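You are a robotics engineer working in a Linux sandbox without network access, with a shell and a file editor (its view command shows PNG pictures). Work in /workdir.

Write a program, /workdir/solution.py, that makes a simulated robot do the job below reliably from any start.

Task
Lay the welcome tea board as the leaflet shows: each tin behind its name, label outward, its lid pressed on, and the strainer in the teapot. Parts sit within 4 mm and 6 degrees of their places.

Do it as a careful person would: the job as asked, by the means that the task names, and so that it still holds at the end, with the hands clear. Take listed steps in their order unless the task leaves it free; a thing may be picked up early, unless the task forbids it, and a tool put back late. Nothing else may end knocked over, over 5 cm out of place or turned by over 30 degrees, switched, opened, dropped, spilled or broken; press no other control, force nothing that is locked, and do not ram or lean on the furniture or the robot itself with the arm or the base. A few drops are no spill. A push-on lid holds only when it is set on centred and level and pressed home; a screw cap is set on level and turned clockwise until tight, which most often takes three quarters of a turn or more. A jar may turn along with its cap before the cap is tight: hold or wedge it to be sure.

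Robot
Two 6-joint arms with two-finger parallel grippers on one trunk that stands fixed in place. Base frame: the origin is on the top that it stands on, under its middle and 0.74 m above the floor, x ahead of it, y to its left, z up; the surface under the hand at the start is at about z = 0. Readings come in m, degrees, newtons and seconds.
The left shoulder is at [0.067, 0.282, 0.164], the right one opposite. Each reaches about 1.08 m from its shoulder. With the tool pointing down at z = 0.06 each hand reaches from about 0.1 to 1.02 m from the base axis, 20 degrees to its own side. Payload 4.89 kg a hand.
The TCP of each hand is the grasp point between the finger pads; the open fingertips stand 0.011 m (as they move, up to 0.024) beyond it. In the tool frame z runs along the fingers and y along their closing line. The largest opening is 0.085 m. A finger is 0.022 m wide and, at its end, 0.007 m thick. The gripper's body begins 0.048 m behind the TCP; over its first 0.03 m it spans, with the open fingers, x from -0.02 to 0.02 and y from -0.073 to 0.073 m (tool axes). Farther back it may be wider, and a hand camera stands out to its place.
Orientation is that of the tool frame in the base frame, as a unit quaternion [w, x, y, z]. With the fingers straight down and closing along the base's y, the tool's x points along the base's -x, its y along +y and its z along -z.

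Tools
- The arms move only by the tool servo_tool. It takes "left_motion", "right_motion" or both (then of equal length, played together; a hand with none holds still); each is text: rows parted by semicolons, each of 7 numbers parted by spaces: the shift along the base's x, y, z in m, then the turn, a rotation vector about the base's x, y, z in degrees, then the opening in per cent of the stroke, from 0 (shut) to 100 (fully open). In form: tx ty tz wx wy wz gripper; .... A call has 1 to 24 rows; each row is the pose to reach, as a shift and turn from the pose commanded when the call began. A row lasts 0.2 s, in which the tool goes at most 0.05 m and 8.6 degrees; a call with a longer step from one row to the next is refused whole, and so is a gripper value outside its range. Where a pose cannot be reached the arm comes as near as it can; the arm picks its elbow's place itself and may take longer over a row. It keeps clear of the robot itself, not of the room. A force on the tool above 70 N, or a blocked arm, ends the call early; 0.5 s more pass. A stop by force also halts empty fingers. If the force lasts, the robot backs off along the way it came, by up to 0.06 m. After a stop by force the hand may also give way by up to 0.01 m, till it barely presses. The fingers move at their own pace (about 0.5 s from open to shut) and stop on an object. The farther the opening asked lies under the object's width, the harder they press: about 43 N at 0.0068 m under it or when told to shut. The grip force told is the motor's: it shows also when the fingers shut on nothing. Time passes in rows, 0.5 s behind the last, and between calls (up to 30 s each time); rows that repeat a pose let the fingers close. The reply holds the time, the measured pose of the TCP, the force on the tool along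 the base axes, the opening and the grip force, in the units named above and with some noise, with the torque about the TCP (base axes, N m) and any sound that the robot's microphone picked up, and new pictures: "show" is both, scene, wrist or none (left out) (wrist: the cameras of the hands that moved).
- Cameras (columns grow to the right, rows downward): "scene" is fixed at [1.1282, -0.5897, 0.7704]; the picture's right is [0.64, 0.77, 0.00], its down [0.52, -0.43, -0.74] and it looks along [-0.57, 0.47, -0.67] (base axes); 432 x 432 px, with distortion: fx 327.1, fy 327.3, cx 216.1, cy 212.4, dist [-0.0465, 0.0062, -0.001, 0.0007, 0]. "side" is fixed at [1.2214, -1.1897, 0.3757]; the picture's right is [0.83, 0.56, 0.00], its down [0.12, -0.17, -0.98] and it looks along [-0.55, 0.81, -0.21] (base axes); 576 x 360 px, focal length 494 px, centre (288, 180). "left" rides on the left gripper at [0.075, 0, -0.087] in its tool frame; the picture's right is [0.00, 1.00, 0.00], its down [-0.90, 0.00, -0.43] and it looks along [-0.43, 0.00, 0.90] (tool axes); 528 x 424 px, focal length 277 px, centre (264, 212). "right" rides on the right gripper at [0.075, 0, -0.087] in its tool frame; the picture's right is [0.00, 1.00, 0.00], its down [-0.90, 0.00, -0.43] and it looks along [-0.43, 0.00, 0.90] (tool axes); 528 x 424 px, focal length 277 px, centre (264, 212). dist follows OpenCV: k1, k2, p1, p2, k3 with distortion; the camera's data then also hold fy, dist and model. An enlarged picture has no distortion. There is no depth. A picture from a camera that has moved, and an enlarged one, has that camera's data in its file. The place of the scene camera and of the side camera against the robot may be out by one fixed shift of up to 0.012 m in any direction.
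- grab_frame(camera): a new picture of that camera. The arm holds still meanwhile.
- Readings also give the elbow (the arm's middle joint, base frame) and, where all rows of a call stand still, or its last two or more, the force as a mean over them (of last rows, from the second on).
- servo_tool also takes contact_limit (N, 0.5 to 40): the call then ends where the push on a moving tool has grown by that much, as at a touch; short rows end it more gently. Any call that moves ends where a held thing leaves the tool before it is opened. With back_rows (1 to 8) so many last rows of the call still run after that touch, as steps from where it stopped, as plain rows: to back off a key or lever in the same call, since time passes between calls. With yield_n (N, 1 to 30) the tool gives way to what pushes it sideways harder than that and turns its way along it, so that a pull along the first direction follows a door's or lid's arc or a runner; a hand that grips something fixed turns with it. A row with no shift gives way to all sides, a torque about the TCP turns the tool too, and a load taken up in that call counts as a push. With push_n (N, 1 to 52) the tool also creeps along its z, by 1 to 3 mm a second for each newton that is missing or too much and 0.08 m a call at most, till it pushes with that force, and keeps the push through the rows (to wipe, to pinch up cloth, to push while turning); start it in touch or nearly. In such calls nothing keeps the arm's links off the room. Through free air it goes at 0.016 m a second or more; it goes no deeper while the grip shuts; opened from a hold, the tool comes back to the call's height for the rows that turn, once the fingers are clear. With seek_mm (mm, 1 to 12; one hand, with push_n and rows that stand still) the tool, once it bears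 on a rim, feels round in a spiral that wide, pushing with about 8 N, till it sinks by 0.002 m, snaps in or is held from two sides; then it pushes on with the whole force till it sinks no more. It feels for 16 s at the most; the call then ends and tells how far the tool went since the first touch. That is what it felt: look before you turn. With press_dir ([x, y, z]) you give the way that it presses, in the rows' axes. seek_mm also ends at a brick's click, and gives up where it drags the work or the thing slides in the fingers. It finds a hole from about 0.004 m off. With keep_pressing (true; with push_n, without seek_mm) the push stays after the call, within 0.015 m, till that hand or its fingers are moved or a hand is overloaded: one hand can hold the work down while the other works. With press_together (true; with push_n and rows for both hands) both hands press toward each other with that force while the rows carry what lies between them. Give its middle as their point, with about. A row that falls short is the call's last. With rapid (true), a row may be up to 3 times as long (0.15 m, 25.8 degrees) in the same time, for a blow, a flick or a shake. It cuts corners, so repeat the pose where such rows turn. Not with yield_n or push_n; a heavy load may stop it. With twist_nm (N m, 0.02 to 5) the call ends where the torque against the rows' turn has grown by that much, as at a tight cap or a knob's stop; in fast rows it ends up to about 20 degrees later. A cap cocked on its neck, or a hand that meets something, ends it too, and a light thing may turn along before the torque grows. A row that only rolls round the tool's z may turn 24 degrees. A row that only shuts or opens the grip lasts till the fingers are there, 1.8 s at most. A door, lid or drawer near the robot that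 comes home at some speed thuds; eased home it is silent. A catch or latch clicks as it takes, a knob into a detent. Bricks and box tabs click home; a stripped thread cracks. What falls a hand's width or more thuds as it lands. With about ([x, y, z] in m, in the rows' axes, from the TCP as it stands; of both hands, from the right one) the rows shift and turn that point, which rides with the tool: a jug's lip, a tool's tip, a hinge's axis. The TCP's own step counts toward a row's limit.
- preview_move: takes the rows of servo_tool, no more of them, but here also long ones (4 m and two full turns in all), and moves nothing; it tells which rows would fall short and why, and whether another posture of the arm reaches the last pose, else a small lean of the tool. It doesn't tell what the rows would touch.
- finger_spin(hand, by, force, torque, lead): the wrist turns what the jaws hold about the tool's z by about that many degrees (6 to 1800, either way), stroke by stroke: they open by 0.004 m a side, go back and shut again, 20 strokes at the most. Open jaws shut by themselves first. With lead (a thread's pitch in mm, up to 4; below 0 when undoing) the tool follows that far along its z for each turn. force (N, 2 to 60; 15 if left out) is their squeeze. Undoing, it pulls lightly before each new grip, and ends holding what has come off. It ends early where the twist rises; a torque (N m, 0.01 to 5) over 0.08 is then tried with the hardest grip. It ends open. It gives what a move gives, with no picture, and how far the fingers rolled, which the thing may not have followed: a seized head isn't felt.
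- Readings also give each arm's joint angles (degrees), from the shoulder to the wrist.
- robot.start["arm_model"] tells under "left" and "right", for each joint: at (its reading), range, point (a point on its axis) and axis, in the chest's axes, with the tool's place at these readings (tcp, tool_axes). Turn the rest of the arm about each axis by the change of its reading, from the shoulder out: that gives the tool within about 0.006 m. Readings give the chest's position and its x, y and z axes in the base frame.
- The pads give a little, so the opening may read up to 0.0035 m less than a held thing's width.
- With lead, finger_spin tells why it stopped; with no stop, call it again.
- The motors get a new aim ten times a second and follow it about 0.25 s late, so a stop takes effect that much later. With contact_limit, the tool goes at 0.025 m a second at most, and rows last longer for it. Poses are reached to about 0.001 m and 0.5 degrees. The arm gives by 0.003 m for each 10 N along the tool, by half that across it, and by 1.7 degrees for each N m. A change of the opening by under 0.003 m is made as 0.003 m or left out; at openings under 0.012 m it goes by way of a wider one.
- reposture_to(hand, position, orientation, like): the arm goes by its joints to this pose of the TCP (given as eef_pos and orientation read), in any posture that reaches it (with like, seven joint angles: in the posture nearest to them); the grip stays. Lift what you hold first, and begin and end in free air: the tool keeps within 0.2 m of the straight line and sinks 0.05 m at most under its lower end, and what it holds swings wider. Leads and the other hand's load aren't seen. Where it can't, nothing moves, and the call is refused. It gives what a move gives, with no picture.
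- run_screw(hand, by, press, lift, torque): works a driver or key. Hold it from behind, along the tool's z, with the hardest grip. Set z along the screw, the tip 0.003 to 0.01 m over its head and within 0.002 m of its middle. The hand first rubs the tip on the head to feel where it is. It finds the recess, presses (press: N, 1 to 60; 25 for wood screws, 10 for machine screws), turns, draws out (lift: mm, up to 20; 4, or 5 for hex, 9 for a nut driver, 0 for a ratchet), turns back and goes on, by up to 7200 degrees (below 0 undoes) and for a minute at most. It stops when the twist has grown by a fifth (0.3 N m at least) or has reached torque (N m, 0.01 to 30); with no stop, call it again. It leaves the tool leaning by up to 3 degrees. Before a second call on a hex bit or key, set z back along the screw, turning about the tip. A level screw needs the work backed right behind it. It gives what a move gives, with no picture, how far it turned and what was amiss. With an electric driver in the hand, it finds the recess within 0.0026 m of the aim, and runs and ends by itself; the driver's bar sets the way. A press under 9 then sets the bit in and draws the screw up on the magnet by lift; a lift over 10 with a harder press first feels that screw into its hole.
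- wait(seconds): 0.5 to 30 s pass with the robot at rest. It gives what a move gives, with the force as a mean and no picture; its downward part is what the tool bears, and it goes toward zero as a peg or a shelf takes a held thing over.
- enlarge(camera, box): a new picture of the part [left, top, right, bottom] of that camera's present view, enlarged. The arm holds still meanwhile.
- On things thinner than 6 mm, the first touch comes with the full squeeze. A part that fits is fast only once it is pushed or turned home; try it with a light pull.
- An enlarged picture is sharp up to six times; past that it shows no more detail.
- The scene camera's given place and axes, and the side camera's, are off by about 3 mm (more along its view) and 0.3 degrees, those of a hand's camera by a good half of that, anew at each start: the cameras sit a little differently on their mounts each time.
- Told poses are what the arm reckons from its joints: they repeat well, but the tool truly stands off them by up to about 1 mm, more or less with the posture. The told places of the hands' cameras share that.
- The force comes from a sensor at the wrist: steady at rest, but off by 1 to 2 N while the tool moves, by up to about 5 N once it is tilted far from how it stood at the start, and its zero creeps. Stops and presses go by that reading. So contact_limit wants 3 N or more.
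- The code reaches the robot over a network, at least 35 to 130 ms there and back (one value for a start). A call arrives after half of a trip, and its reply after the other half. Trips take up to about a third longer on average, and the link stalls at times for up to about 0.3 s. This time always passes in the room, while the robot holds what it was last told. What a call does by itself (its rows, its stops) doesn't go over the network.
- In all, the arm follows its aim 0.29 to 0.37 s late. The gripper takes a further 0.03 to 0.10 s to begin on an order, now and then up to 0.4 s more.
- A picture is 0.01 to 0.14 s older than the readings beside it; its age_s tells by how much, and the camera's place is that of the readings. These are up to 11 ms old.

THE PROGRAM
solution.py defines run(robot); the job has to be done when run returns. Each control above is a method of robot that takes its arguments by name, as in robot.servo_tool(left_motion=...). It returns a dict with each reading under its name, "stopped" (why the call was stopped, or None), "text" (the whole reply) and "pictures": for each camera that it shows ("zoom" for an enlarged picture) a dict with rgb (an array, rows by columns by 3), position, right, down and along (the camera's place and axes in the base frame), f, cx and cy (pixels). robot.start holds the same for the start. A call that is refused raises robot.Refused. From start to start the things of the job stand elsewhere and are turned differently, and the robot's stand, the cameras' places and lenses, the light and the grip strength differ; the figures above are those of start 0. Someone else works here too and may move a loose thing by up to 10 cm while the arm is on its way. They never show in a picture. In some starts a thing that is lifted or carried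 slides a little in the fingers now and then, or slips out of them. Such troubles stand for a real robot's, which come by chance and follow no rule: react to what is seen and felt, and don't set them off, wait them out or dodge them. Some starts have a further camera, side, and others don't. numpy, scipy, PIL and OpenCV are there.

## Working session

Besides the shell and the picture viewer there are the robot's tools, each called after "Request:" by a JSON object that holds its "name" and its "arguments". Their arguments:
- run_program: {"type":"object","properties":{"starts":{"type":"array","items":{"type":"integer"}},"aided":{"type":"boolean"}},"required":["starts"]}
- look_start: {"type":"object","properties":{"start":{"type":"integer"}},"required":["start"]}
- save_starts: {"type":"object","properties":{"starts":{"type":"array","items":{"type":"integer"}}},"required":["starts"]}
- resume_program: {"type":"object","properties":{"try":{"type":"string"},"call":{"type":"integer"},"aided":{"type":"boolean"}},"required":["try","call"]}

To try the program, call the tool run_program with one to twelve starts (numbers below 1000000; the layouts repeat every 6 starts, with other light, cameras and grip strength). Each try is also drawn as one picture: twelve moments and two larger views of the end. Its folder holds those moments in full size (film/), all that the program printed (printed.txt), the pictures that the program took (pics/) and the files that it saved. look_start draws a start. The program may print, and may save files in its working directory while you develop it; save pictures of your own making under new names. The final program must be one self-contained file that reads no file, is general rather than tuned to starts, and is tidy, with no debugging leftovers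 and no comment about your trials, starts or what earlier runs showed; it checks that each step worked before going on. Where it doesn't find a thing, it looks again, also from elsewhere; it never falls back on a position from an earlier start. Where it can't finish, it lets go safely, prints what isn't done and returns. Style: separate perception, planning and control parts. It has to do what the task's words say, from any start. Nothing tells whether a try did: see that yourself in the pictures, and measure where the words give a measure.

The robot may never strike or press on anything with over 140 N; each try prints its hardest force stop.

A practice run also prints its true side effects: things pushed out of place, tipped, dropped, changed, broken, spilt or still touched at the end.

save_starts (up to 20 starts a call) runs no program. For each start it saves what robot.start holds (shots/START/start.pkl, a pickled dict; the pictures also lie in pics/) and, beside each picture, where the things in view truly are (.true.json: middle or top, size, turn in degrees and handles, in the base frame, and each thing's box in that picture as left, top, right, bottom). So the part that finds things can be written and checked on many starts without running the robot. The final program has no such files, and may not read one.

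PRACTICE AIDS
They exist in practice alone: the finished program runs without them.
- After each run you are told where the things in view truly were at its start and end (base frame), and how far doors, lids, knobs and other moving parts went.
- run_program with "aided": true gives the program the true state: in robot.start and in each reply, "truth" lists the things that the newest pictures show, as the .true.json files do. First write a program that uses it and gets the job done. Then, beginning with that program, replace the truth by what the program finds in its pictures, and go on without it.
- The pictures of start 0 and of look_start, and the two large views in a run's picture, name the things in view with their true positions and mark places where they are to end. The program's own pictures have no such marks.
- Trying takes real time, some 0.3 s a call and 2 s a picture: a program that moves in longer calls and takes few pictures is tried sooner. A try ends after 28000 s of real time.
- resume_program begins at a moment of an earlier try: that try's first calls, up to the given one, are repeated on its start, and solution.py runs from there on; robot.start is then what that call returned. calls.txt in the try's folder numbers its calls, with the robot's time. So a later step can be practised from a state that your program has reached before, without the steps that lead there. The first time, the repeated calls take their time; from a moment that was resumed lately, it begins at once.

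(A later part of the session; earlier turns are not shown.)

```bash
cd /workdir/my/src; cat a_geometry.py b_catalogue.py
```

```text
"""Lay the welcome tea board with two arms, guided by the cameras on the hands.

Lengths are in millimetres and angles in degrees, in the robot's base frame unless said
otherwise. The file has these parts: geometry, catalogue, perception, planning, control,
looking around, and the job itself.
"""
import collections
import functools
import itertools
import math
from dataclasses import dataclass

import cv2
import numpy as np
from scipy.ndimage import maximum_filter
from scipy.spatial.transform import Rotation


# ======================================================================================
# Geometry
# ======================================================================================

def turn(x=0.0, y=0.0, z=0.0):
    """The matrix of a rotation vector."""
    return Rotation.from_rotvec([x, y, z], degrees=True).as_matrix()


def turn_vector(matrix):
    return Rotation.from_matrix(matrix).as_rotvec(degrees=True)


def unit(vectors):
    return vectors / (np.linalg.norm(vectors, axis=-1, keepdims=True) + 1e-12)


class Pose:
    """A position p and an orientation R. Calling it maps points out of its frame."""

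    def __init__(self, p=(0, 0, 0), R=None):
        self.p = np.array(p, float)
        self.R = np.eye(3) if R is None else R

    @classmethod
    def upright(cls, x, y, z, yaw=0.0):
        return cls((x, y, z), turn(z=yaw))

    def __call__(self, points):
        return np.asarray(points, float) @ self.R.T + self.p

    def __matmul__(self, other):
        return Pose(self(other.p), self.R @ other.R)

    def inverse(self):
        return Pose(-self.p @ self.R, self.R.T)

    def local(self, points):
        return (np.asarray(points, float) - self.p) @ self.R

    def shifted(self, offset):
        return Pose(self.p + offset, self.R)

    def raised(self, height):
        return self.shifted((0, 0, height))

    def at_height(self, z):
        return self.raised(z - self.p[2])

    def nudged(self, frame, delta):
        """This pose after a shift (delta[:3]) and a turn (delta[3:]) given in another frame."""
        return frame @ Pose(delta[:3], turn(*delta[3:])) @ frame.inverse() @ self

    def spun(self, angle):
        """This pose turned about its own z."""
        return Pose(self.p, self.R @ turn(z=angle))

    def offset_to(self, other):
        """The distance and the angle between two poses."""
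        return np.linalg.norm(other.p - self.p), np.linalg.norm(turn_vector(other.R @ self.R.T))

    @property
    def yaw(self):
        return math.degrees(math.atan2(-self.R[0, 1], self.R[1, 1]))

    @property
    def tilt(self):
        return math.degrees(math.acos(np.clip(self.R[2, 2], -1, 1)))


@dataclass
class Block:
    """A box whose edges along z are rounded; with full rounding it is a cylinder."""
    pose: Pose
    half: np.ndarray
    corner: float = 0.0

    def distance(self, points):
        q = np.abs(self.pose.local(points)) - self.half
        x, y, z = q[..., 0] + self.corner, q[..., 1] + self.corner, q[..., 2]
        side = np.hypot(np.maximum(x, 0), np.maximum(y, 0)) + np.minimum(np.maximum(x, y), 0)
        side -= self.corner
        return np.hypot(np.maximum(side, 0), np.maximum(z, 0)) + np.minimum(np.maximum(side, z), 0)

    def carried_by(self, pose):
        return Block(pose @ self.pose, self.half, self.corner)

    def skin(self, spacing):
        """Points spread over the surface."""
        ticks = [np.linspace(-h, h, math.ceil(2 * h / spacing) + 1) for h in self.half]
        points = np.stack(np.meshgrid(*ticks), -1).reshape(-1, 3)
        points = points[np.isclose(np.abs(points), self.half).any(1)]
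        core = np.clip(points[:, :2], self.corner - self.half[:2], self.half[:2] - self.corner)
        rim = points[:, :2] - core
        points[:, :2] = core + unit(rim) * np.abs(rim).max(1, keepdims=True)
        return self.pose(points)


def box(xs, ys, zs, corner=0.0):
    limits = np.array([xs, ys, zs], float)
    return Block(Pose(limits.mean(1)), np.ptp(limits, axis=1) / 2, corner)


def cylinder(radius, bottom, top):
    return box((-radius, radius), (-radius, radius), (bottom, top), radius)


def distance_to(blocks, points):
    """The distance from each point to the nearest block; negative inside one."""
    nearest = np.full(np.shape(points)[:-1], np.inf)
    for block in blocks:
        nearest = np.minimum(nearest, block.distance(points))
    return nearest


def circle(radius, z, count=40, x=0.0, y=0.0):
    """Points on a level circle, and the tangents there."""
    angles = (np.arange(count) + 0.5) * 2 * np.pi / count
    cos, sin = np.cos(angles), np.sin(angles)
    return np.c_[x + radius * cos, y + radius * sin, np.full(count, z)], np.c_[-sin, cos, 0 * cos]


def line(a, b, count):
    """Points on a straight line, and the tangents there."""
    a, b = np.array(a, float), np.array(b, float)
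    along = (np.arange(count)[:, None] + 0.5) / count
    return a + (b - a) * along, np.tile(unit(b - a), (count, 1))


def rectangle(x, y, z, half_x, half_y, spacing, corner=0.0):
    """Points on the straight sides of a level rectangle, and the tangents there."""
    dx, dy = half_x - corner, half_y - corner
    sides = []
    for s in (-1, 1):
        sides.append(line((x + s * half_x, y - dy, z), (x + s * half_x, y + dy, z),
                          math.ceil(2 * dy / spacing)))
        sides.append(line((x - dx, y + s * half_y, z), (x + dx, y + s * half_y, z),
                          math.ceil(2 * dx / spacing)))
    return joined(sides)


def square_around(centre, half_x, half_y, heights=(0,)):
    return centre + np.array([(i * half_x, j * half_y, z)
                              for i in (-1, 1) for j in (-1, 1) for z in heights])


def joined(curves):
    return tuple(np.vstack([np.zeros((0, 3))] + [curve[i] for curve in curves]) for i in (0, 1))


# ======================================================================================
# Catalogue: the robot's measures, the shapes of the things and the leaflet's steps
# ======================================================================================

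SIDES = {'left': 1, 'right': -1}
FULL_GAP = 85.0
POINTING_DOWN = np.diag([-1.0, 1.0, -1.0])
CAMERA_IN_TOOL = Pose((75, 0, -87), turn(y=-25.55) @ turn(z=90))
CAMERA_FOCAL, CAMERA_SIZE = 277.1, np.array([528, 424])


def attitude(yaw, pitch=0.0):
    """Fingers down and closing level; pitch leans the hand away from its camera."""
    return turn(z=yaw) @ turn(y=pitch) @ POINTING_DOWN


def fingertip(gap):
    """How far the fingertips stand beyond the TCP; the fingers swing on 57 mm links."""
    return 11 + 53 * (math.sqrt(1 - ((gap / 2 - 5.1) / 57) ** 2) - 0.755)


def finger_blocks(gap):
    """The pad, its backing and the two links of each finger, in the tool frame."""
    def link(start, end, half_width, half_thickness):
        dy, dz = np.subtract(end, start)
        middle = Pose((0, *np.add(start, end) / 2), turn(x=math.degrees(math.atan2(-dy, dz))))
        return Block(middle, np.array([half_width, half_thickness, math.hypot(dy, dz) / 2 + 4]))

    tip, inner = fingertip(gap), gap / 2
    blocks = []
    for s in (-1, 1):
        blocks += [box((-11, 11), (s * inner, s * (inner + 7)), (tip - 38, tip)),
                   box((-8, 8), (s * inner, s * (inner + 14)), (tip - 46, tip - 6)),
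                   link((s * (inner + 12), tip - 46), (s * (46 + gap / 5), -62), 14, 10),
                   link((s * (inner + 8), tip - 44), (s * 13, -77), 20, 6)]
    return blocks


HAND_BODY = [box((-20, 20), (-73, 73), (-78, -48)), cylinder(44, -280, -78),
             box((40, 100), (-25, 25), (-120, -78))]


class Shape:
    """A rigid thing: a turned profile of (radius, height), straight edges, rounded rods.

    sharp lists the profile's corners that show as rings from any side. bulk is the room that
    the thing takes up, and patch holds points at which its paint shows. The outline repeats
    after a turn by period; that is 0 for a round thing. twist is how far it may turn unnoticed.
    """

    def __init__(self, bulk, profile=(), sharp=(), edges=(), rods=(), solid=(), patch=None,
                 paint=None, period=0):
        self.bulk, self.patch, self.paint = bulk, patch, paint
        self.period, self.twist = period, period / 24
        self.profile, self.sharp = np.array(profile, float).reshape(-1, 2), sharp
        self.edges, self.rods, self.solid = joined(edges), rods, solid
        self.height = max(block.pose.p[2] + block.half[2] for block in bulk)
        self.middle = np.array([0, 0, self.height / 2])
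        self.section = np.zeros((640, 240), np.uint8)
        if len(profile):
            closed = np.vstack([self.profile, (-1, profile[-1][1]), (-1, profile[0][1])])
            cv2.fillPoly(self.section, [np.round(closed * 4 + (0, 8)).astype(np.int32)], 1)
            self.section = cv2.erode(self.section, np.ones((3, 3)))

    def skin(self):
        return np.vstack([block.skin(10) for block in self.bulk])

    def blocks_at(self, pose):
        return [block.carried_by(pose) for block in self.bulk]

    def resting(self, R, spot):
        """The pose in which the thing, turned by R, rests with its middle over a spot."""
        pose = Pose(spot - R @ self.middle, R)
        return pose.raised(spot[2] - pose(self.skin)[:, 2].min())

    def tumbles(self):
        """A grid of the orientations, other than upright, in which the thing may come to rest."""
        step = min(15, 800 / self.height)
        rolls = range(0, self.period, 30) if self.period and len(self.profile) else [0]
        for tilt in range(15, 181, 15):
            count = max(1, round(360 * math.sin(math.radians(tilt)) / step))
            for azimuth, roll in itertools.product(np.arange(count) * 360 / count, rolls):
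                yield turn(z=azimuth) @ turn(y=tilt) @ turn(z=roll)

    def contains(self, points):
        rows = np.clip(points[..., 2] * 4 + 8.5, 0, 639).astype(int)
        columns = np.clip(np.hypot(points[..., 0], points[..., 1]) * 4 + 0.5, 0, 239).astype(int)
        return (self.section[rows, columns] > 0) | (distance_to(self.solid, points) < -0.2)

    def in_sight(self, points, eye):
        depths = np.r_[0.8, 1.5, 2.5, 4:20:2, 20:130:6]
        rays = points[:, None] + unit(eye - points)[:, None] * depths[:, None]
        return ~self.contains(rays).any(1)

    def outline(self, eye):
        """The edge points that an eye sees, and their tangents, in the thing's own frame."""
        curves = [self.edges] + self._rings(eye) + self._flanks(eye)
        for a, b, radius in self.rods:
            points, tangents = line(a, b, math.ceil(math.dist(a, b) / 4))
            across = unit(np.cross(tangents, eye - points)) * radius
            for edge in (points + across, points - across):
                free = ~self.contains(edge - 3 * unit(eye - edge))
                curves.append((edge[free], tangents[free]))
        points, tangents = joined(curves)
        seen = self.in_sight(points, eye)
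        return points[seen], tangents[seen]

    def _rings(self, eye):
        rings = []
        for i, (radius, z) in enumerate(self.profile):
            points, tangents = circle(radius, z, 16 + round(radius))
            if i in self.sharp:
                rings.append((points, tangents))
            elif 0 < i < len(self.profile) - 1:
                sight = eye - points
                outward = (sight[:, :2] * points[:, :2]).sum(1) / radius
                below, above = (dz * outward - dr * sight[:, 2]
                                for dr, dz in np.diff(self.profile[i - 1:i + 2], axis=0))
                rings.append((points[below * above < 0], tangents[below * above < 0]))
        return rings

    def _flanks(self, eye):
        flanks = []
        for (r0, z0), (r1, z1) in zip(self.profile, self.profile[1:]):
            if z1 - z0 < 3:
                continue
            slope = (r1 - r0) / (z1 - z0)
            cos = (r0 + slope * (eye[2] - z0)) / (math.hypot(eye[0], eye[1]) + 1e-9)
            if abs(cos) >= 1:
                continue
            for s in (-1, 1):
                angle = math.atan2(eye[1], eye[0]) + s * math.acos(cos)
                x, y = math.cos(angle), math.sin(angle)
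                flanks.append(line((r0 * x, r0 * y, z0), (r1 * x, r1 * y, z1),
                                   math.ceil((z1 - z0) / 4)))
        return flanks


def chain(points, radius):
    return [(a, b, radius) for a, b in zip(points, points[1:])]


def box_edges(half_x, half_y, bottom, top, spacing):
    uprights = [line((x, y, bottom), (x, y, top), math.ceil((top - bottom) / spacing))
                for x in (-half_x, half_x) for y in (-half_y, half_y)]
    return uprights + [rectangle(0, 0, z, half_x, half_y, spacing) for z in (bottom, top)]


def tin_shape(paint):
    half, shoulder, rounding = 24.0, 60.0, 3.6
    core, low, high = half - rounding, rounding, shoulder - rounding
    flat = half - 0.4 * rounding
    corners = [(core, core), (core, -core), (-core, -core), (-core, core), (core, core)]
    rods = [((x, y, low), (x, y, high), rounding) for x, y in corners[:4]]
    for z in (low, high):
        rods += chain([(x, y, z) for x, y in corners], rounding)
    return Shape(
        bulk=[box((-half, half), (-half, half), (0, shoulder), rounding),
              cylinder(17, shoulder, 69)],
        profile=[(16.5, shoulder), (16.5, 67.5), (15, 69)], sharp=(1, 2), rods=rods,
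        solid=[box((-half, half), (-half, half), (low, high), rounding),
               box((-flat, flat), (-flat, flat), (0.5, shoulder - 0.5), rounding)],
        patch=rectangle(0, 0, shoulder - 3, 20, 20, 8)[0], paint=paint, period=90)


class SpoonShape(Shape):
    """A flat handle with an oval bowl at its top."""
    BOWL_CENTRE, BOWL_RADII = np.array([0, 0, 94]), np.array([2.5, 11.5, 18])

    def __init__(self):
        edges = [line((x, y, 3), (x, y, 72), 16) for x in (-1.2, 1.2) for y in (-4.4, 4.4)]
        edges += [line((-1, y, 0), (1, y, 0), 8) for y in (-2.8, 2.8)]
        super().__init__(
            bulk=[box((-2, 2), (-5, 5), (0, 74)), box((-4, 4), (-12, 12), (74, 112))], edges=edges,
            solid=[box((-1.2, 1.2), (-4.4, 4.4), (3, 74)), box((-1.2, 1.2), (-2.8, 2.8), (0, 3))],
            period=180)

    def contains(self, points):
        in_bowl = np.linalg.norm((points - self.BOWL_CENTRE) / self.BOWL_RADII, axis=-1) < 0.95
        return in_bowl | super().contains(points)

    def _rings(self, eye):
        sight = unit((eye - self.BOWL_CENTRE) / self.BOWL_RADII)
        stretch = np.linalg.svd(sight[None])[2][[1, 2, 0]] * self.BOWL_RADII
        points, tangents = circle(1, 0, 40)
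        return [(points @ stretch + self.BOWL_CENTRE, unit(tangents @ stretch))]


def knob_lid_shape(radius, plug, paint):
    return Shape(
        bulk=[cylinder(radius, 0, 10), cylinder(9, 10, 31)],
        profile=[(plug - 2, 0), (plug, 2), (plug, 7), (radius, 7), (radius, 9), (4.8, 13.3),
                 (4.8, 17.5), (8.8, 18.5), (8.8, 28.3), (6, 31)], sharp=(4, 8, 9),
        patch=circle(radius - 6, 10, 20)[0], paint=paint)


BOTTLE = Shape(
    bulk=[cylinder(25, 0, 105), cylinder(17, 105, 140)],
    profile=[(22, 0), (25, 3), (25.2, 29), (25.2, 33), (25.2, 66), (25.2, 70), (24.8, 88),
             (21, 100), (10, 120), (13.7, 122), (13.7, 139), (13.2, 140)], sharp=(2, 3, 4, 5, 11),
    patch=circle(8, 134, 12)[0], paint='blue')
TINS = {paint: tin_shape(paint) for paint in ('green', 'red', 'blue')}
TIN_LID = Shape(
    bulk=[cylinder(20, 0, 14)], profile=[(20, 0), (20, 12.4), (18.5, 14)], sharp=(0, 1, 2),
    patch=circle(11, 11, 16)[0], paint='gold')
TEAPOT = Shape(
    bulk=[cylinder(47, 0, 62), cylinder(39, 62, 70), cylinder(28, 70, 82),
          box((-5, 5), (-81, -40), (24, 66)), box((-6, 6), (40, 77), (32, 75))],
    profile=[(32, 0), (33.7, 2), (33.7, 14), (43, 26), (47, 32.5), (46.5, 51), (42.5, 60.5),
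             (27, 74.5), (27, 82), (23.7, 81.8), (23.7, 74), (42, 48), (30, 4)], sharp=(7, 8, 9),
    rods=chain([(0, -44, 58), (0, -65, 61), (0, -73, 57), (0, -76, 48), (0, -76, 38), (0, -72, 31),
                (0, -64, 29.5), (0, -46, 29.5)], 4.6)
    + chain([(0, 47, 39), (0, 63, 48), (0, 71.5, 72.5)], 5.4),
    patch=circle(36, 67, 24)[0], paint='teal', period=360)
STRAINER = Shape(
    bulk=[cylinder(23, 0, 41), cylinder(29, 41, 51)],
    profile=[(18.5, 0), (22.8, 4.5), (22.8, 41), (29, 41), (29, 51), (21, 51), (20, 50), (20, 4)],
    sharp=(3, 4, 5, 6), patch=circle(25, 48, 20)[0], paint='pale')
JAR = Shape(
    bulk=[cylinder(25, 0, 46)],
    profile=[(23.5, 0), (25, 1.5), (25, 46), (22, 45.6), (22, 4)], sharp=(2, 3),
    patch=circle(23.5, 42, 20)[0], paint='gold')
CUP = Shape(
    bulk=[cylinder(27.5, 0, 52)],
    profile=[(19.5, 0), (21, 1.5), (21, 12.5), (27.5, 25), (27.5, 51.7), (24.6, 51.7), (24.6, 26),
             (18, 14), (18, 4)], sharp=(4, 5), patch=circle(26, 48, 20)[0], paint='pale')
JAR_LID = knob_lid_shape(25, 21, 'gold')
TEAPOT_LID = knob_lid_shape(28, 19, 'teal')
SPOON = SpoonShape()
SPOON_HOLDER = Shape(
    bulk=[box((-12, 12), (-50, 50), (0, 31.5))], solid=[box((-12, 12), (-50, 50), (0, 31.5))],
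    edges=box_edges(12, 50, 0, 31.5, 5) + [rectangle(0, y, 31.5, 3.4, 6.7, 3) for y in (-32, 32)],
    patch=rectangle(0, 0, 31.5, 8, 20, 6)[0], paint='wood', period=180)
HOLDER_SLOTS = [Pose((0, y, 2)) for y in (-32, 32)]
TIN_LABEL = np.array([(24, y, z) for y in range(-16, 17, 4) for z in range(18, 43, 4)], float)

TABLE_TOP, TRAY_FLOOR, TRAY_RIM = 0.0, 6.0, 13.0
TRAY_AREA = box((-156, 156), (-116, 116), (-500, 500), 12)
TRAY = Shape(
    bulk=[box((s * 149, s * 156), (-116, 116), (0, TRAY_RIM)) for s in (-1, 1)]
    + [box((-156, 156), (s * 109, s * 116), (0, TRAY_RIM)) for s in (-1, 1)],
    edges=[rectangle(0, 0, 12, 156, 116, 8, 14)], period=180)

# The board's frame: x toward the guest, y along the board, the origin under its middle.
BOARD_TOP, RECESS_FLOOR, CHAMFER = 22.0, 10.0, 1.5
BOTTLE_PLACES = [(-80, -75), (-80, -155)]
TIN_PLACES = [(-80, 20), (-80, 90), (-80, 160)]
TEAPOT_PLACE, JAR_PLACE = (60, -110), (78, 160)
CUP_PLACES = [(78, 25), (78, 92)]
SPOON_PLACES = [(12, 125), (12, 55)]
NAME_PLATE_X, REST_TOP, SLOT_FLOOR = -42, 54.0, 24.0


class BoardShape(Shape):
    """The board with its recesses, name plates and spoon rest."""

    def __init__(self):
        rounds = [(*place, 25.8) for place in BOTTLE_PLACES + [JAR_PLACE]]
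        rounds += [(*place, 21.9) for place in CUP_PLACES] + [(*TEAPOT_PLACE, 34.6)]
        levels = [(BOARD_TOP, CHAMFER), (BOARD_TOP - CHAMFER, 0), (RECESS_FLOOR, 0)]
        edges = [rectangle(0, 0, BOARD_TOP, 125, 200, 10, 5)]
        self.hollows = []
        for z, wider in levels:
            edges += [circle(r + wider, z, 24, x, y) for x, y, r in rounds]
            edges += [rectangle(x, y, z, 24.7 + wider, 24.7 + wider, 9, 4) for x, y in TIN_PLACES]
        for x, y, r, corner in ([(x, y, r, r) for x, y, r in rounds]
                                + [(x, y, 24.7, 0) for x, y in TIN_PLACES]):
            self.hollows.append(box((x - r, x + r), (y - r, y + r), (0, 50), corner))
        edges += [rectangle(NAME_PLATE_X, y, BOARD_TOP + 0.2, 6.9, 25.9, 7, 1)
                  for _, y in TIN_PLACES]
        edges += [rectangle(12, 90, REST_TOP, 12, 50, 6, 1)]
        edges += [rectangle(x, y, REST_TOP, 3.6, 6.7, 4, 1) for x, y in SPOON_PLACES]
        rest = box((0, 24), (40, 140), (BOARD_TOP, REST_TOP))
        super().__init__(bulk=[box((-125, 125), (-200, 200), (0, BOARD_TOP)), rest], edges=edges,
                         solid=[rest], patch=rectangle(0, 0, BOARD_TOP, 117, 192, 30)[0],
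                         paint='wood', period=360)

    def contains(self, points):
        inside = super().contains(points)
        low = points[..., 2] < BOARD_TOP - 0.2
        flare = np.clip(points[low][:, 2] - BOARD_TOP + CHAMFER, 0, None)
        inside[low] = distance_to(self.hollows, points[low]) > flare + 0.1
        return inside


BOARD = BoardShape()

# The leaflet stands loose behind the board and leans on a prop; its origin is under its low edge.
CARD = Pose((0, 0, 2), turn(y=-30))
CARD_HALF_WIDTH, CARD_HEIGHT = 212.5, 302.0
CARD_CORNERS = CARD([(0, -CARD_HALF_WIDTH, 0), (0, CARD_HALF_WIDTH, 0),
                     (0, CARD_HALF_WIDTH, CARD_HEIGHT), (0, -CARD_HALF_WIDTH, CARD_HEIGHT)])
LEAFLET = Shape(
    bulk=[box((-3, 0), (-CARD_HALF_WIDTH, CARD_HALF_WIDTH), (0, CARD_HEIGHT)).carried_by(CARD),
          box((-2, 2), (-130, 130), (0, 227)).carried_by(Pose((-187, 0, 0), turn(y=15))),
          box((-188, 0), (-CARD_HALF_WIDTH, CARD_HALF_WIDTH), (0, 6))],
    edges=[line(CARD_CORNERS[i - 1], CARD_CORNERS[i], 30) for i in range(4)], period=360)

# The furniture of the work place.
TABLE = box((-500, 715), (-1000, 538), (-100, TABLE_TOP))
SIDE_WALL = box((-500, 1500), (538, 900), (-100, 1500))
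PILLAR = box((-500, 224), (-1000, -610), (-100, 1500))
BACK_WALL = box((-600, -235), (-1000, 900), (-100, 1500))
RACKS = box((310, 600), (-1000, -660), (TABLE_TOP, 130))
WALLS = [SIDE_WALL, PILLAR, BACK_WALL]


@dataclass(frozen=True, eq=False)
class Grip:
    """A way to hold a shape.

    width is the gap of the pads on it, tips the fingertips' height above its base and slack the
    room on each side of the open fingers. yaws lists the hand's yaws against the shape. Pads on
    flat faces square the shape up. weight is the most that the shape weighs, in N.
    """
    shape: Shape
    width: float
    tips: float
    slack: float
    yaws: tuple = tuple(range(0, 360, 15))
    flat: bool = False
    weight: float = 0.8

    @property
    def opening(self):
        return self.width + 2 * self.slack

    @property
    def overlap(self):
        """How far the shape may slide down before it leaves the fingers."""
        return self.shape.height - self.tips

    @property
    def twist(self):
        """How far the shape may turn in the fingers."""
        return 0 if self.flat else self.shape.twist


TIN_NAMES = {'green': 'sencha tin', 'red': 'breakfast tin', 'blue': 'jasmine tin'}
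GRIPS = {
    'bottle': Grip(BOTTLE, 27.4, 118, 10, weight=3),
    **{TIN_NAMES[paint]: Grip(shape, 48, 30, 6, (0, 90, 180, 270), flat=True)
       for paint, shape in TINS.items()},
    'tin lid': Grip(TIN_LID, 40, 5, 4),
    'teapot': Grip(TEAPOT, 54, 74.5, 7, (90, 270), weight=3.5),
    'strainer': Grip(STRAINER, 58, 38, 7),
    'cup': Grip(CUP, 55, 35, 6),
    'sugar jar': Grip(JAR, 50, 26, 6),
    'jar lid': Grip(JAR_LID, 17.6, 15.5, 8),
    'teapot lid': Grip(TEAPOT_LID, 17.6, 15.5, 8),
    'spoon': Grip(SPOON, 4.5, 62, 9, (90, 270), flat=True, weight=0.2)}
GRIPS_WHEN_FALLEN = {
    'bottle': [GRIPS['bottle'], Grip(BOTTLE, 50, 52, 7, weight=3)],
    'spoon': [Grip(SPOON, width, tips, 4, (0, 180), flat=True, weight=0.2)
              for width, tips in ((8.8, 36), (8.8, 15), (8.8, -5), (23, 72))]}


@dataclass(eq=False)
class Thing:
    """Something on the table. seat is its pose on the thing that carries it, None if unknown."""
    name: str
    shape: Shape
    seat: Pose = None
    carrier: 'Thing' = None
    last_seen: np.ndarray = None

    @property
    def pose(self):
        return self.carrier.pose @ self.seat if self.carrier else self.seat

    @property
    def middle(self):
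        return self.pose(self.shape.middle)

    def seen_at(self, pose):
        self.seat = self.carrier.pose.inverse() @ pose if self.carrier else pose

    def put(self, pose, carrier=None):
        self.carrier = carrier
        self.seen_at(pose)

    def blocks(self):
        return self.shape.blocks_at(self.pose) if self.seat else []

    def corners(self, margin):
        """Points that enclose the thing with a margin."""
        return np.vstack([Block(block.pose, block.half + margin).skin(1000)
                          for block in self.blocks()])


@dataclass(eq=False)
class Part(Thing):
    """A part to be laid at place on support. It sinks in by entry, and may have to snap on."""
    support: Thing = None
    place: Pose = None
    entry: float = 0.0
    snaps: bool = False
    snapped: bool = False
    label_seen: bool = False
    failed_grasps: tuple = ()

    @property
    def goal(self):
        return self.support.pose @ self.place

    @property
    def fallen(self):
        return self.pose.tilt > 40

    @property
    def grips(self):
        usual = [GRIPS[self.name]]
        return GRIPS_WHEN_FALLEN.get(self.name, usual) if self.fallen else usual

    @property
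    def facing_known(self):
        return self.label_seen or self.shape not in TINS.values()

    @property
    def spins(self):
        """The turns about its axis that leave the part as good in its place."""
        return (0,) if self.shape.period else range(0, 360, 15)

    @property
    def in_place(self):
        if not (self.seat and self.support.seat and self.facing_known):
            return False
        off = self.goal.inverse() @ self.pose
        yaw = abs(off.yaw) if self.shape.period else 0
        return np.linalg.norm(off.p) < 4 and max(off.tilt, yaw) < 6

    @property
    def laid(self):
        return self.in_place and (self.snapped or not self.snaps)


def leaflet_steps(board, plate_paints):
    """The parts in the leaflet's order; plate_paints tells which name stands before each tin."""
    def part(name, support, place, entry, snaps=False):
        return Part(name, GRIPS[name].shape, support=support, place=Pose(place), entry=entry,
                    snaps=snaps)

    def in_recess(name, place):
        return part(name, board, (*place, RECESS_FLOOR), BOARD_TOP - RECESS_FLOOR)

    bottles = [in_recess('bottle', place) for place in BOTTLE_PLACES]
    tins = [in_recess(TIN_NAMES[paint], place) for paint, place in zip(plate_paints, TIN_PLACES)]
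    tin_lids = [part('tin lid', tin, (0, 0, 60), 9, snaps=True) for tin in tins]
    teapot = in_recess('teapot', TEAPOT_PLACE)
    strainer = part('strainer', teapot, (0, 0, 39.5), 42.5)
    jar = in_recess('sugar jar', JAR_PLACE)
    cups = [in_recess('cup', place) for place in CUP_PLACES]
    lids = [part('jar lid', jar, (0, 0, 39), 7), part('teapot lid', strainer, (0, 0, 44), 7)]
    spoons = [part('spoon', board, (*place, SLOT_FLOOR), REST_TOP - SLOT_FLOOR)
              for place in SPOON_PLACES]
    return bottles + tins + tin_lids + [teapot, strainer] + cups + [jar] + lids + spoons
```

```bash
cd /workdir/my/src; cat c_perception.py
```

```text
# ======================================================================================
# Perception: shapes are matched to the edges in the hand cameras' pictures
# ======================================================================================

# Hue range, saturation range.
PAINTS = {'red': ((-25, 18), (0.45, 1)), 'gold': ((22, 60), (0.5, 1)),
          'wood': ((15, 55), (0.35, 1)), 'green': ((80, 160), (0.3, 1)),
          'teal': ((125, 200), (0.2, 1)), 'blue': ((180, 245), (0.3, 1)),
          'pale': ((-180, 180), (0, 0.42))}


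class View:
    """One picture of a hand's camera, with the camera's place and the edges in it."""

    def __init__(self, picture, tool, gap, mount):
        axes = np.array([picture['right'], picture['down'], picture['along']], float).T
        told = Pose(np.array(picture['position']) * 1000, Rotation.from_matrix(axes).as_matrix())
        self.camera, self.tool = told @ mount, tool
        self.focal = picture['f']
        self.centre = np.array([picture['cx'], picture['cy']]) - 0.5
        self.tone = cv2.GaussianBlur(picture['rgb'].astype(np.float32), (0, 0), 0.9)
        self.size = np.array(self.tone.shape[1::-1])
        self.unmasked = self._outside_hand(gap)
        self.hsv = cv2.cvtColor(self.tone / 255, cv2.COLOR_RGB2HSV)
        self.brightest = float(cv2.blur(self.hsv[..., 2], (9, 9)).max())
        self._thin_edges()
        self.blurred, self.painted = {}, {}

    def _outside_hand(self, gap):
        mask = np.zeros(self.tone.shape[:2], np.uint8)
        mask[3:-3, 3:-3] = 1
        for block in finger_blocks(gap) + HAND_BODY[:1]:
            corners = self.project(self.tool(block.skin(1000)))
            cv2.fillConvexPoly(mask, cv2.convexHull(np.round(corners).astype(np.int32)), 0)
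        return cv2.erode(mask, np.ones((3, 3)))

    def _thin_edges(self):
        """Edges one pixel wide, as vectors of their strength along twice their direction."""
        gx, gy = (cv2.Sobel(self.tone, -1, i, 1 - i, scale=1 / 8) for i in (1, 0))
        xx, yy, xy = (gx * gx).mean(2), (gy * gy).mean(2), (gx * gy).mean(2)
        doubled = np.arctan2(2 * xy, xx - yy)
        slope = np.sqrt(np.hypot(xx - yy, 2 * xy))
        self.brightness = cv2.blur(self.tone.mean(2), (7, 7)) + 12
        self.grain = 2.5 * float(np.percentile(slope, 30)) + 0.1
        v, u = np.indices(slope.shape, np.float32)
        du, dv = np.cos(doubled / 2), np.sin(doubled / 2)
        crest = np.all([slope >= cv2.remap(slope, u + s * du, v + s * dv, cv2.INTER_LINEAR)
                        for s in (-1, 1)], 0)
        strength = self.strength(slope, self.brightness) * crest * self.unmasked
        self.edges = np.dstack([strength * np.cos(doubled), strength * np.sin(doubled)])

    def strength(self, slope, brightness):
        contrast = np.maximum(slope - self.grain, 0) / brightness
        return contrast / (contrast + 0.025)

    def edge_field(self, blur):
        if blur not in self.blurred:
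            self.blurred[blur] = cv2.GaussianBlur(self.edges, (0, 0), blur) * (2.5 * blur)
        return self.blurred[blur]

    def project(self, points):
        q = self.camera.local(points)
        return self.centre + self.focal * q[..., :2] / np.maximum(q[..., 2:], 5)

    def sample(self, image, pixels):
        u, v = (np.clip(pixels[..., i] + 0.5, 0, self.size[i] - 1).astype(int) for i in (0, 1))
        return image[v, u]

    def shows(self, points, blocks=()):
        """Which points lie in the picture and are hidden neither by the hand nor by a block."""
        seen = self.sample(self.unmasked, self.project(points)) > 0
        if len(blocks) and seen.any():
            depths = np.r_[1:30:4, 30:200:10][:, None]
            rays = points[seen, None] + unit(self.camera.p - points[seen])[:, None] * depths
            seen[seen] = distance_to(blocks, rays).min(1) > 0.5
        return seen

    def normals(self, points, tangents):
        along = unit(self.project(points + 0.1 * tangents) - self.project(points))
        return np.c_[-along[:, 1], along[:, 0]]

    def leverage(self, points, normals):
        """How far an edge moves across itself, in pixels, for each mm along the camera's axes."""
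        q = self.camera.local(points)
        return np.c_[normals, -(normals * q[:, :2]).sum(1) / q[:, 2]] * self.focal / q[:, 2:]

    def nearest_edges(self, pixels, normals, reach):
        """The offset along each normal to the most telling edge there, and its strength."""
        steps = np.arange(-math.ceil(reach) - 2, math.ceil(reach) + 2.1, 0.5)
        across = np.c_[-normals[:, 1], normals[:, 0]]
        profile = 0
        for aside in (-1.5, 0, 1.5):
            spots = (pixels + aside * across)[:, None] + steps[:, None] * normals[:, None]
            profile += cv2.remap(self.tone, spots.astype(np.float32), None, cv2.INTER_CUBIC) / 3
        slope = np.linalg.norm(profile[:, 2:] - profile[:, :-2], axis=2) / math.sqrt(3)
        before, middle, after, steps = slope[:, :-2], slope[:, 1:-1], slope[:, 2:], steps[2:-2]
        strength = self.strength(middle, self.sample(self.brightness, pixels)[:, None])
        strength *= (middle > before) & (middle >= after) & (np.abs(steps) <= reach)
        best = np.arange(len(pixels)), (strength * np.exp(-(steps / reach) ** 2)).argmax(1)
        bend = np.minimum(before[best] - 2 * middle[best] + after[best], -1e-6)
        fine = np.clip(0.25 * (before[best] - after[best]) / bend, -0.5, 0.5)
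        return steps[best[1]] + fine, strength[best]

    def has_paint(self, points, paint):
        if paint not in self.painted:
            (low, high), (palest, richest) = PAINTS[paint]
            hue, saturation, value = np.moveaxis(self.hsv, -1, 0)
            glare = (value > 0.9 * self.brightest) & (paint == 'gold')
            self.painted[paint] = glare | (((hue - low) % 360 <= high - low)
                                           & (saturation >= palest) & (saturation <= richest))
        return self.sample(self.painted[paint], self.project(points))


@dataclass
class Match:
    pose: Pose
    support: float = 0.0
    paint: float = 0.0

    def convinces(self, support=0.3):
        return self.support >= support and self.paint >= 0.35


class Matcher:
    """Finds the pose of one shape in some views, allowing for the blocks that may hide it.

    Spans and spreads are six numbers, for the shifts and turns along the axes of a frame.
    """
    PIXEL_STEPS = (1.5, 2.2, 3.3, 5.0, 7.5, 11.0, 16.0, 24.0)

    def __init__(self, shape, views, blocks=()):
        self.shape, self.views, self.blocks = shape, views, blocks

    def outlines(self, pose):
        """For each view, the edge points to be expected in it, in the shape's own frame."""
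        found = []
        for view in self.views:
            points, tangents = self.shape.outline(pose.local(view.camera.p))
            seen = view.shows(pose(points), self.blocks)
            found.append((points[seen], tangents[seen]))
        return found

    def locate(self, guess, spans, frame=None):
        """The best match within the spans around a guess."""
        frame = frame or Pose(guess(self.shape.middle))
        spans = np.array(spans, float)
        outlines = self.outlines(guess)
        if sum(len(points) for points, _ in outlines) < 15:
            return Match(guess)
        matches = [self.refine(guess, frame, delta, spans / 2, outlines)
                   for delta in self.sweep(guess, frame, spans, outlines, keep=3)]
        best = max(matches, key=lambda match: match.support)
        delta = np.r_[frame.local(best.pose(guess.local(frame.p))),
                      turn_vector(frame.R.T @ best.pose.R @ guess.R.T @ frame.R)]
        return self.refine(guess, frame, delta, spans / 2, self.outlines(best.pose))

    def scan(self, centre, spans, keep):
        """Likely poses within wide spans, judged by the edges that show from straight above."""
        outline = self.shape.outline(np.array([0, 0, 1e4]))
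        if len(self.shape.profile):
            outline = tuple(part[self._on_top_rings(*outline)] for part in outline)
        frame = Pose(centre.p)
        deltas = self.sweep(centre, frame, np.array(spans, float), [outline] * len(self.views),
                            keep, by_paint=self.shape.paint is not None)
        return [centre.nudged(frame, delta) for delta in deltas]

    @staticmethod
    def _on_top_rings(points, tangents):
        on_ring = (np.abs((points * tangents).sum(1)) < 1e-3) & (tangents[:, 2] == 0)
        return on_ring & (points[:, 2] > 7)

    def scan_tumbled(self, centre, reach, keep):
        """Likely poses around a point of a thing that leans or has fallen over."""
        across = np.arange(-reach, reach + 1, 5)
        ticks = [across, across, [TRAY_FLOOR / 2, BOARD_TOP - 2], [0], [0], [0]]
        found = []
        for R in self.shape.tumbles():
            pose = self.shape.resting(R, centre * (1, 1, 0))
            outlines = [self.shape.outline(pose.local(view.camera.p)) for view in self.views]
            scores = self._score_grid(pose, Pose(), ticks, self._thinned(outlines, 70), 3.0,
                                      self.shape.paint is not None)
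            found += [(score, pose.shifted(delta[:3]))
                      for score, delta in self._peaks(scores, ticks, 3)]
        best = []
        for _, pose in sorted(found, key=lambda pair: -pair[0]):
            near = sum(math.dist(pose(self.shape.middle), other(self.shape.middle)) < 25
                       for other in best)
            if near < 4 and len(best) < keep:
                best.append(pose)
        return best

    def sweep(self, guess, frame, spans, outlines, keep, by_paint=False):
        """Try a grid of poses, then finer grids around the best; gives their offsets."""
        outlines = self._thinned(outlines, 160)
        rates = np.max([np.sqrt((self._jacobian(view, guess, frame, *outline)[0] ** 2).mean(0))
                        for view, outline in zip(self.views, outlines) if len(outline[0])], 0)
        count = sum(len(points) for points, _ in outlines)

        def best_on_grid(centre, spans, keep, budget):
            for pixels in self.PIXEL_STEPS:
                halves = np.round(spans * rates / pixels).astype(int)
                if np.prod(2.0 * halves + 1) * count <= budget:
                    break
            ticks = [middle + np.linspace(-span, span, 2 * half + 1) * (half > 0)
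                     for middle, span, half in zip(centre, spans, halves)]
            scores = self._score_grid(guess, frame, ticks, outlines, 0.55 * pixels, by_paint)
            deltas = [delta for _, delta in self._peaks(scores, ticks, keep)]
            if pixels <= self.PIXEL_STEPS[1]:
                return deltas
            finer = np.minimum(spans, pixels / 1.5 / (rates + 1e-9))
            return [best_on_grid(delta, finer, 1, budget)[0] for delta in deltas]

        return best_on_grid(np.zeros(6), spans, keep, 1.2e7 if spans[:2].max() > 60 else 2e6)

    @staticmethod
    def _thinned(outlines, count):
        return [tuple(part[::len(part) // count + 1] for part in outline) for outline in outlines]

    @staticmethod
    def _peaks(scores, ticks, keep):
        peaks = np.argwhere(scores == maximum_filter(scores, 3))
        return [(scores[tuple(peak)], np.array([tick[i] for tick, i in zip(ticks, peak)]))
                for peak in peaks[np.argsort(-scores[tuple(peaks.T)])[:keep]]]

    def _score_grid(self, guess, frame, ticks, outlines, blur, by_paint):
        shifts = np.stack(np.meshgrid(*ticks[:3], indexing='ij'), -1).reshape(-1, 3) @ frame.R.T
        scores = []
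        for angles in itertools.product(*ticks[3:]):
            pose = guess.nudged(frame, (0, 0, 0, *angles))
            weight = np.ones(len(shifts))
            if by_paint:
                patches = pose(self.shape.patch[::2]) + shifts[:, None]
                weight = np.minimum(self._paint_share(patches), 0.6)
            alive = weight > 0.2
            total, seen = np.zeros(len(shifts)), np.full(len(shifts), 0.0)
            for view, (points, tangents) in zip(self.views, outlines):
                normal = view.normals(pose(points), tangents @ pose.R.T)
                pixels = view.project(pose(points) + shifts[alive, None])
                edges = view.sample(view.edge_field(blur), pixels)
                agreement = (edges[..., 0] * (normal[:, 0] ** 2 - normal[:, 1] ** 2)
                             + edges[..., 1] * 2 * normal[:, 0] * normal[:, 1])
                total[alive] += np.clip(agreement, -0.5, 1).sum(1)
                seen[alive] += 0.2 * len(points) + 0.8 * view.sample(view.unmasked, pixels).sum(1)
            scores.append(weight * total / (seen + 1))
        return np.array(scores).T.reshape([len(tick) for tick in ticks])

    def _paint_share(self, points, blocks=()):
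        painted = seen = 0
        for view in self.views:
            shown = view.shows(points, blocks)
            painted = painted + (shown & view.has_paint(points, self.shape.paint)).sum(-1)
            seen = seen + shown.sum(-1)
        return painted / np.maximum(seen, 3)

    def _jacobian(self, view, pose, frame, points, tangents):
        """Edge movement for each unit of the pose's offsets, and of the camera's own."""
        points = pose(points)
        normals = view.normals(points, tangents @ pose.R.T)
        in_camera = view.leverage(points, normals)
        in_frame = in_camera @ view.camera.R.T @ frame.R
        by_pose = np.c_[in_frame, np.radians(np.cross(frame.local(points), in_frame))]
        by_camera = -np.c_[in_camera, np.radians(np.cross(view.camera.local(points), in_camera))]
        return by_pose, by_camera, normals

    def _edge_misfits(self, pose, frame, outlines, reach):
        rows = []
        for view, (points, tangents) in zip(self.views, outlines):
            if len(points):
                by_pose, by_camera, normals = self._jacobian(view, pose, frame, points, tangents)
                misfit, strength = view.nearest_edges(view.project(pose(points)), normals, reach)
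                rows.append(np.c_[by_pose, by_camera, misfit, strength])
        rows = np.vstack(rows or [np.zeros((1, 14))])
        return rows[:, :12], rows[:, 12], rows[:, 13]

    @staticmethod
    def _robust_step(jacobian, misfit, strength, reach, so_far, spreads):
        prior = 1 / (np.asarray(spreads) + 1e-4) ** 2
        step = np.zeros(len(so_far))
        for _ in range(5):
            weight = 2 * strength / (1 + ((misfit - jacobian @ step) / (0.4 * reach)) ** 2) ** 2
            step = np.linalg.solve(jacobian.T @ (jacobian * weight[:, None]) + np.diag(prior),
                                   jacobian.T @ (weight * misfit) - prior * so_far)
        return step

    def refine(self, guess, frame, delta, spreads, outlines):
        """Least squares on the nearest edges, starting from an offset to the guess."""
        for reach in (3.5, 2.5, 2.0, 1.5):
            jacobian, misfit, strength = self._edge_misfits(guess.nudged(frame, delta), frame,
< truncated lines 291-295 >
...aint(pose))

    def support(self, pose, outlines):
        """The share of the expected edges that the views show, weighted by their strength."""
        return float(self._agreements(pose, outlines).mean())

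    def evidence(self, pose):
        """Like support, but it also grows with the length of the edges that are explained."""
        return float((self._agreements(pose, self.outlines(pose)) - 0.25).sum())

    def _agreements(self, pose, outlines):
        agreements = [np.zeros(5)]
        for view, (points, tangents) in zip(self.views, outlines):
            normal = view.normals(pose(points), tangents @ pose.R.T)
            edges = view.sample(view.edge_field(1.2), view.project(pose(points)))
            agreements.append(edges[:, 0] * (normal[:, 0] ** 2 - normal[:, 1] ** 2)
                              + edges[:, 1] * 2 * normal[:, 0] * normal[:, 1])
        return np.clip(np.concatenate(agreements), -0.5, 1)

    def paint(self, pose):
        if self.shape.paint is None:
            return 1.0
        return float(self._paint_share(pose(self.shape.patch), self.blocks))

    def calibrate(self, pose):
        """Fit the pose of a level thing together with the error of the camera's mount."""
        frame, delta = Pose(pose.p), np.zeros(12)
        told = [view.camera for view in self.views]
        spreads = (5, 5, 0, 0, 0, 2) + (2, 2, 2, 0.2, 0.2, 0.2)
        for reach in (9, 7, 5, 4, 3, 2.5, 2, 1.5, 1.5):
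            now = pose.nudged(frame, delta[:6])
            delta += self._robust_step(*self._edge_misfits(now, frame, self.outlines(now), reach),
                                       reach, delta, spreads)
            correction = Pose(delta[6:9], turn(*delta[9:]))
            for view, camera in zip(self.views, told):
                view.camera = camera @ correction
        pose = pose.nudged(frame, delta[:6])
        return Match(pose, self.support(pose, self.outlines(pose)), self.paint(pose)), correction


def locate_gripped(grip, view, expected, blocks):
    """The pose of a part on which the fingers have just closed; they centre it between them."""
    frame = Pose(expected(grip.shape.middle), turn(z=view.tool.yaw))
    spans = (5, 1.5, 0, 0, 0, grip.twist / 3)
    return Matcher(grip.shape, [view], blocks).locate(expected, spans, frame)


def locate_held(grip, view, hold):
    """The pose of a part in the fingers, where it may have slid down or, more rarely, swung."""
    matcher, expected = Matcher(grip.shape, [view]), view.tool @ hold
    pads = Pose(view.tool((0, 0, 5)), turn(z=view.tool.yaw))
    if grip.shape is SPOON:
        expected = matcher.locate(expected, (0, 2.5, 0, 3, 0, 0), pads).pose
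    slid = max((expected.raised(-slide) for slide in np.arange(-9, grip.overlap, 1.5)),
               key=matcher.evidence)
    if grip.shape is SPOON:
        return matcher.locate(slid, (0, 1.5, 0, 2, 0, 0), pads)
    upright = matcher.locate(slid, (0, 1.5, 2, 0, 0, grip.twist), pads)
    swung = matcher.locate(upright.pose, (5, 1.5, 6, 3, 12, grip.twist / 3), pads)
    return swung if swung.support > upright.support + 0.07 else upright


def plate_paints(views, board):
    """The paint of the name plate before each tin's place, which is the paint of its tin."""
    def share(place, paint):
        points = board(rectangle(NAME_PLATE_X, place[1], BOARD_TOP, 5.4, 24, 3)[0])
        return sum((view.has_paint(points, paint) & view.shows(points)).mean() for view in views)

    return max(itertools.permutations(TINS), key=lambda paints: sum(map(share, TIN_PLACES, paints)))


def facing_label(views, shape, pose, blocks):
    """A tin's pose turned so that its x points out of the label; None if the views leave that open.

    The label is on the face that shows no paint, or on the only face that is out of sight.
    """
    faces = [pose.spun(angle) for angle in (0, 90, 180, 270)]
    bare, hidden = np.zeros(4), np.zeros(4, bool)
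    for i, face in enumerate(faces):
        points, votes = face(TIN_LABEL), []
        for view in views:
            if unit(view.camera.p - points.mean(0)) @ face.R[:, 0] > 0.2:
                votes += list(~view.has_paint(points, shape.paint)[view.shows(points, blocks)])
        hidden[i] = len(votes) <= 20
        bare[i] = 0 if hidden[i] else np.mean(votes)
    second, first = np.sort(bare)[-2:]
    if hidden.sum() == 1 and first < 0.1:
        return faces[hidden.argmax()]
    return faces[bare.argmax()] if first > 0.55 and first > second + 0.25 else None


Survey = collections.namedtuple('Survey', 'views centre reach')
Sighting = collections.namedtuple('Sighting', 'pose carrier')


class Scene:
    """What is known of the things on the table."""

    def __init__(self):
        self.board, self.leaflet = Thing('board', BOARD), Thing('leaflet', LEAFLET)
        self.holder = Thing('spoon holder', SPOON_HOLDER)
        self.trays = {side: Thing('tray', TRAY) for side in SIDES}
        self.parts = []

    def blocks(self, *but):
        things = [self.board, self.leaflet, self.holder, *self.trays.values(), *self.parts]
        return [RACKS] + [block for thing in things if thing not in but for block in thing.blocks()]

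    def fixed(self):
        """What stands high enough to meet an arm's links."""
        return WALLS + [RACKS] + self.leaflet.blocks()

    def level(self, point):
        """The height of the surface that a thing would stand on at a point."""
        spot = np.array([point[0], point[1], BOARD_TOP / 2])
        if self.board.seat and self.board.blocks()[0].distance(spot) < 0:
            in_recess = distance_to(BOARD.hollows, self.board.pose.local(spot) + (0, 0, 14)) < -15
            return RECESS_FLOOR if in_recess else BOARD_TOP
        areas = [TRAY_AREA.carried_by(tray.pose) for tray in self.trays.values() if tray.seat]
        return TRAY_FLOOR if distance_to(areas, spot) < 0 else TABLE_TOP

    def ground(self, point):
        return np.array([point[0], point[1], self.level(point)])

    def missing(self):
        return [thing for thing in [self.holder] + self.parts if thing.seat is None]

    def lose(self, thing):
        """Forget where a thing is, and all that it carries."""
        thing.last_seen = thing.middle
        for part in self.parts:
            if part.carrier is thing:
                self.lose(part)
        thing.seat, thing.carrier, thing.label_seen = None, None, False

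    def has_room(self, shape, pose, carrier=None):
        """Whether a shape at a pose would stay out of the things that are known."""
        others = self.blocks(self.board, carrier)
        cores = np.array([block.pose.p for block in shape.blocks_at(pose)])
        return (distance_to(others, pose(shape.skin)).min() > -4
                and distance_to(others, cores).min() > 0
                and distance_to(self.leaflet.blocks(), cores * (1, 1, 0)).min() > 8)

    # ---- Following things whose places are known

    def matcher(self, thing, views):
        near = [block for block in self.blocks(thing)
                if thing.seat is None or block.distance(thing.pose.p) < 300]
        return Matcher(thing.shape, views, near)

    def confirm(self, thing, views, spans, support=0.3):
        """Look for a thing close to where it is believed to be; faint edges need its paint."""
        if thing.shape is SPOON and not thing.fallen:
            return self.stands_in_slot(thing, views)
        yaw_shows = thing.shape.period > 0 or thing.pose.tilt > 10
        spans = np.array(spans) * (1, 1, 1, 1, 1, yaw_shows)
        match = self.matcher(thing, views).locate(thing.pose, spans)
        confirmed = match.convinces(support) or match.support >= support + 0.1
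        if confirmed:
            thing.seen_at(match.pose)
        return confirmed

    def stands_in_slot(self, spoon, views):
        """A spoon stands only in a slot, and there it can do no more than lean a little."""
        mouth = spoon.pose @ Pose((0, 0, 20))
        match = self.matcher(spoon, views).locate(spoon.pose, (1, 1, 0, 4, 5, 6), mouth)
        return spoon.carrier is not None and match.support > 0.17

    def confirm_board(self, views):
        return self.confirm(self.board, views, (5, 5, 0, 0, 0, 1.5), 0.35)

    def measure(self, part, views):
        """Fit a part in full to close views; it counts as upright unless they clearly deny that.

        From afar the two ends of a fallen part look alike, so it is also tried end for end.
        """
        if part.shape is SPOON and not part.fallen:
            return self.stands_in_slot(part, views)
        matcher, guesses = self.matcher(part, views), [part.pose]
        if part.fallen:
            guesses.append(part.pose @ Pose(2 * part.shape.middle, turn(x=180)))
        match = max((matcher.locate(guess, (6, 6, 8, 8, 8, 8)) for guess in guesses),
                    key=lambda match: match.support)
        if match.pose.tilt < 15:
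            middle = match.pose(part.shape.middle)
            guess = Pose.upright(*(middle - part.shape.middle), match.pose.yaw)
            upright = matcher.locate(guess, (3, 3, 4, 0, 0, part.shape.twist))
            if upright.support > match.support - 0.05:
                match = upright
        if match.convinces(0.33):
            part.seen_at(match.pose)
        return match.convinces(0.33)

    def well_in_view(self, thing, views):
        matcher = self.matcher(thing, views)
        shown = sum(len(points) for points, _ in matcher.outlines(thing.pose))
        whole = sum(len(thing.shape.outline(thing.pose.local(view.camera.p))[0]) for view in views)
        return shown > 0.55 * whole

    def doubtful(self, views):
        """Follow the things that have shifted a little, and give those that may be gone.

        The spoons are too thin to be judged from afar, and a lid speaks for what it covers.
        """
        sizeable = [thing for thing in [self.holder] + self.parts if thing.shape is not SPOON]
        covered = [thing.carrier for thing in sizeable]
        return [thing for thing in sizeable
                if thing.seat and thing not in covered and self.well_in_view(thing, views)
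                and not self.confirm(thing, views, (6, 6, 0, 0, 0, 6), 0.33)]

    def read_labels(self, views):
        for tin in self.parts:
            if tin.seat and not tin.facing_known and not tin.fallen:
                pose = facing_label(views, tin.shape, tin.pose, self.blocks(tin))
                if pose:
                    tin.seen_at(pose)
                    tin.label_seen = True

    # ---- Finding things whose places are not known

    def find_fixture(self, thing, views, centre, spans, support):
        """Look for a large thing that stands on the table."""
        matcher = self.matcher(thing, views)
        guesses = matcher.scan(centre, spans, 4) + ([thing.pose] if thing.seat else [])
        best = max((matcher.locate(guess, (6, 6, 0, 0, 0, 2)) for guess in guesses),
                   key=lambda match: match.support)
        if best.convinces(support):
            thing.put(best.pose)
        return best.convinces(support)

    def standing(self, shape, count, survey):
        """The likeliest upright poses of a shape in a survey."""
        matcher = Matcher(shape, survey.views, self.blocks())
        turns_in_scan = shape.period / 2 * (len(shape.profile) == 0)
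        guesses = matcher.scan(Pose((*survey.centre[:2], TRAY_FLOOR)),
                               (survey.reach, survey.reach, 0, 0, 0, turns_in_scan),
                               count + (8 if turns_in_scan else 2))
        spans = (6, 15, 0, 0, 0, 4) if turns_in_scan else (6, 6, 0, 0, 0, shape.period / 2)
        guesses = [guess.at_height(self.level(guess.p)) for guess in guesses]
        return [matcher.locate(guess, spans, guess) for guess in guesses]

    def tumbled(self, shape, survey):
        """The likeliest poses in a survey of a shape that does not stand upright."""
        matcher = Matcher(shape, survey.views, self.blocks())
        return [matcher.locate(guess, (4, 4, 8, 8, 8, 8))
                for guess in matcher.scan_tumbled(survey.centre, survey.reach, 16)]

    def find_standing(self, surveys):
        """Give each missing thing the best upright match of its shape that has room.

        The spoons are taken to be in their holder, until the fingers tell otherwise.
        """
        shapes = collections.Counter(thing.shape for thing in self.missing())
        found = [(shape, match) for shape, count in shapes.items() if shape is not SPOON
                 for survey in surveys for match in self.standing(shape, count, survey)]
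        for shape, match in sorted(found, key=lambda pair: -pair[1].support):
            thing = next((thing for thing in self.missing() if thing.shape is shape), None)
            if thing and match.convinces(0.4) and self.has_room(shape, match.pose):
                thing.put(match.pose)
        if self.holder.seat:
            spoons = [part for part in self.parts if part.shape is SPOON]
            for spoon, slot in zip(spoons, HOLDER_SLOTS):
                spoon.put(self.holder.pose @ slot, self.holder)
        self.read_labels([view for survey in surveys for view in survey.views])

    def free_slots(self, spoon):
        """The slots in which a missing spoon may stand."""
        slots = [Sighting(spoon.goal, self.board)]
        if self.holder.seat:
            slots += [Sighting(self.holder.pose @ slot, self.holder) for slot in HOLDER_SLOTS]
        return [slot for slot in slots if self.has_room(SPOON, *slot)]

    def sightings(self, thing, survey):
        """Where a survey may show a thing: upright at first, then fallen if it may have fallen."""
        found, may_have_fallen = [], thing in self.parts and thing.last_seen is not None
        if thing.shape is not SPOON:
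            found += [(match, None) for match in self.standing(thing.shape, 2, survey)]
            if may_have_fallen and thing.support.seat:
                matcher = Matcher(thing.shape, survey.views, self.blocks())
                found.append((matcher.locate(thing.goal, (2, 2, 4, 0, 0, 0)), thing.support))
        yield from self._likeliest(thing, found, 0.52)
        found = [(match, carrier) for match, carrier in found if match.support < 0.52]
        if may_have_fallen:
            found += [(match, None) for match in self.tumbled(thing.shape, survey)]
        yield from self._likeliest(thing, found, 0.3)

    def _likeliest(self, thing, found, support):
        likely, axis = [], [(0, 0, 0), (0, 0, 60)]
        for match, carrier in sorted(found, key=lambda pair: -pair[0].support):
            repeated = any(np.allclose(pose(axis), match.pose(axis), atol=6) for pose, _ in likely)
            if (match.convinces(support) and not repeated
                    and self.has_room(thing.shape, match.pose, carrier)):
                likely.append(Sighting(match.pose, carrier))
        return likely[:3]
```

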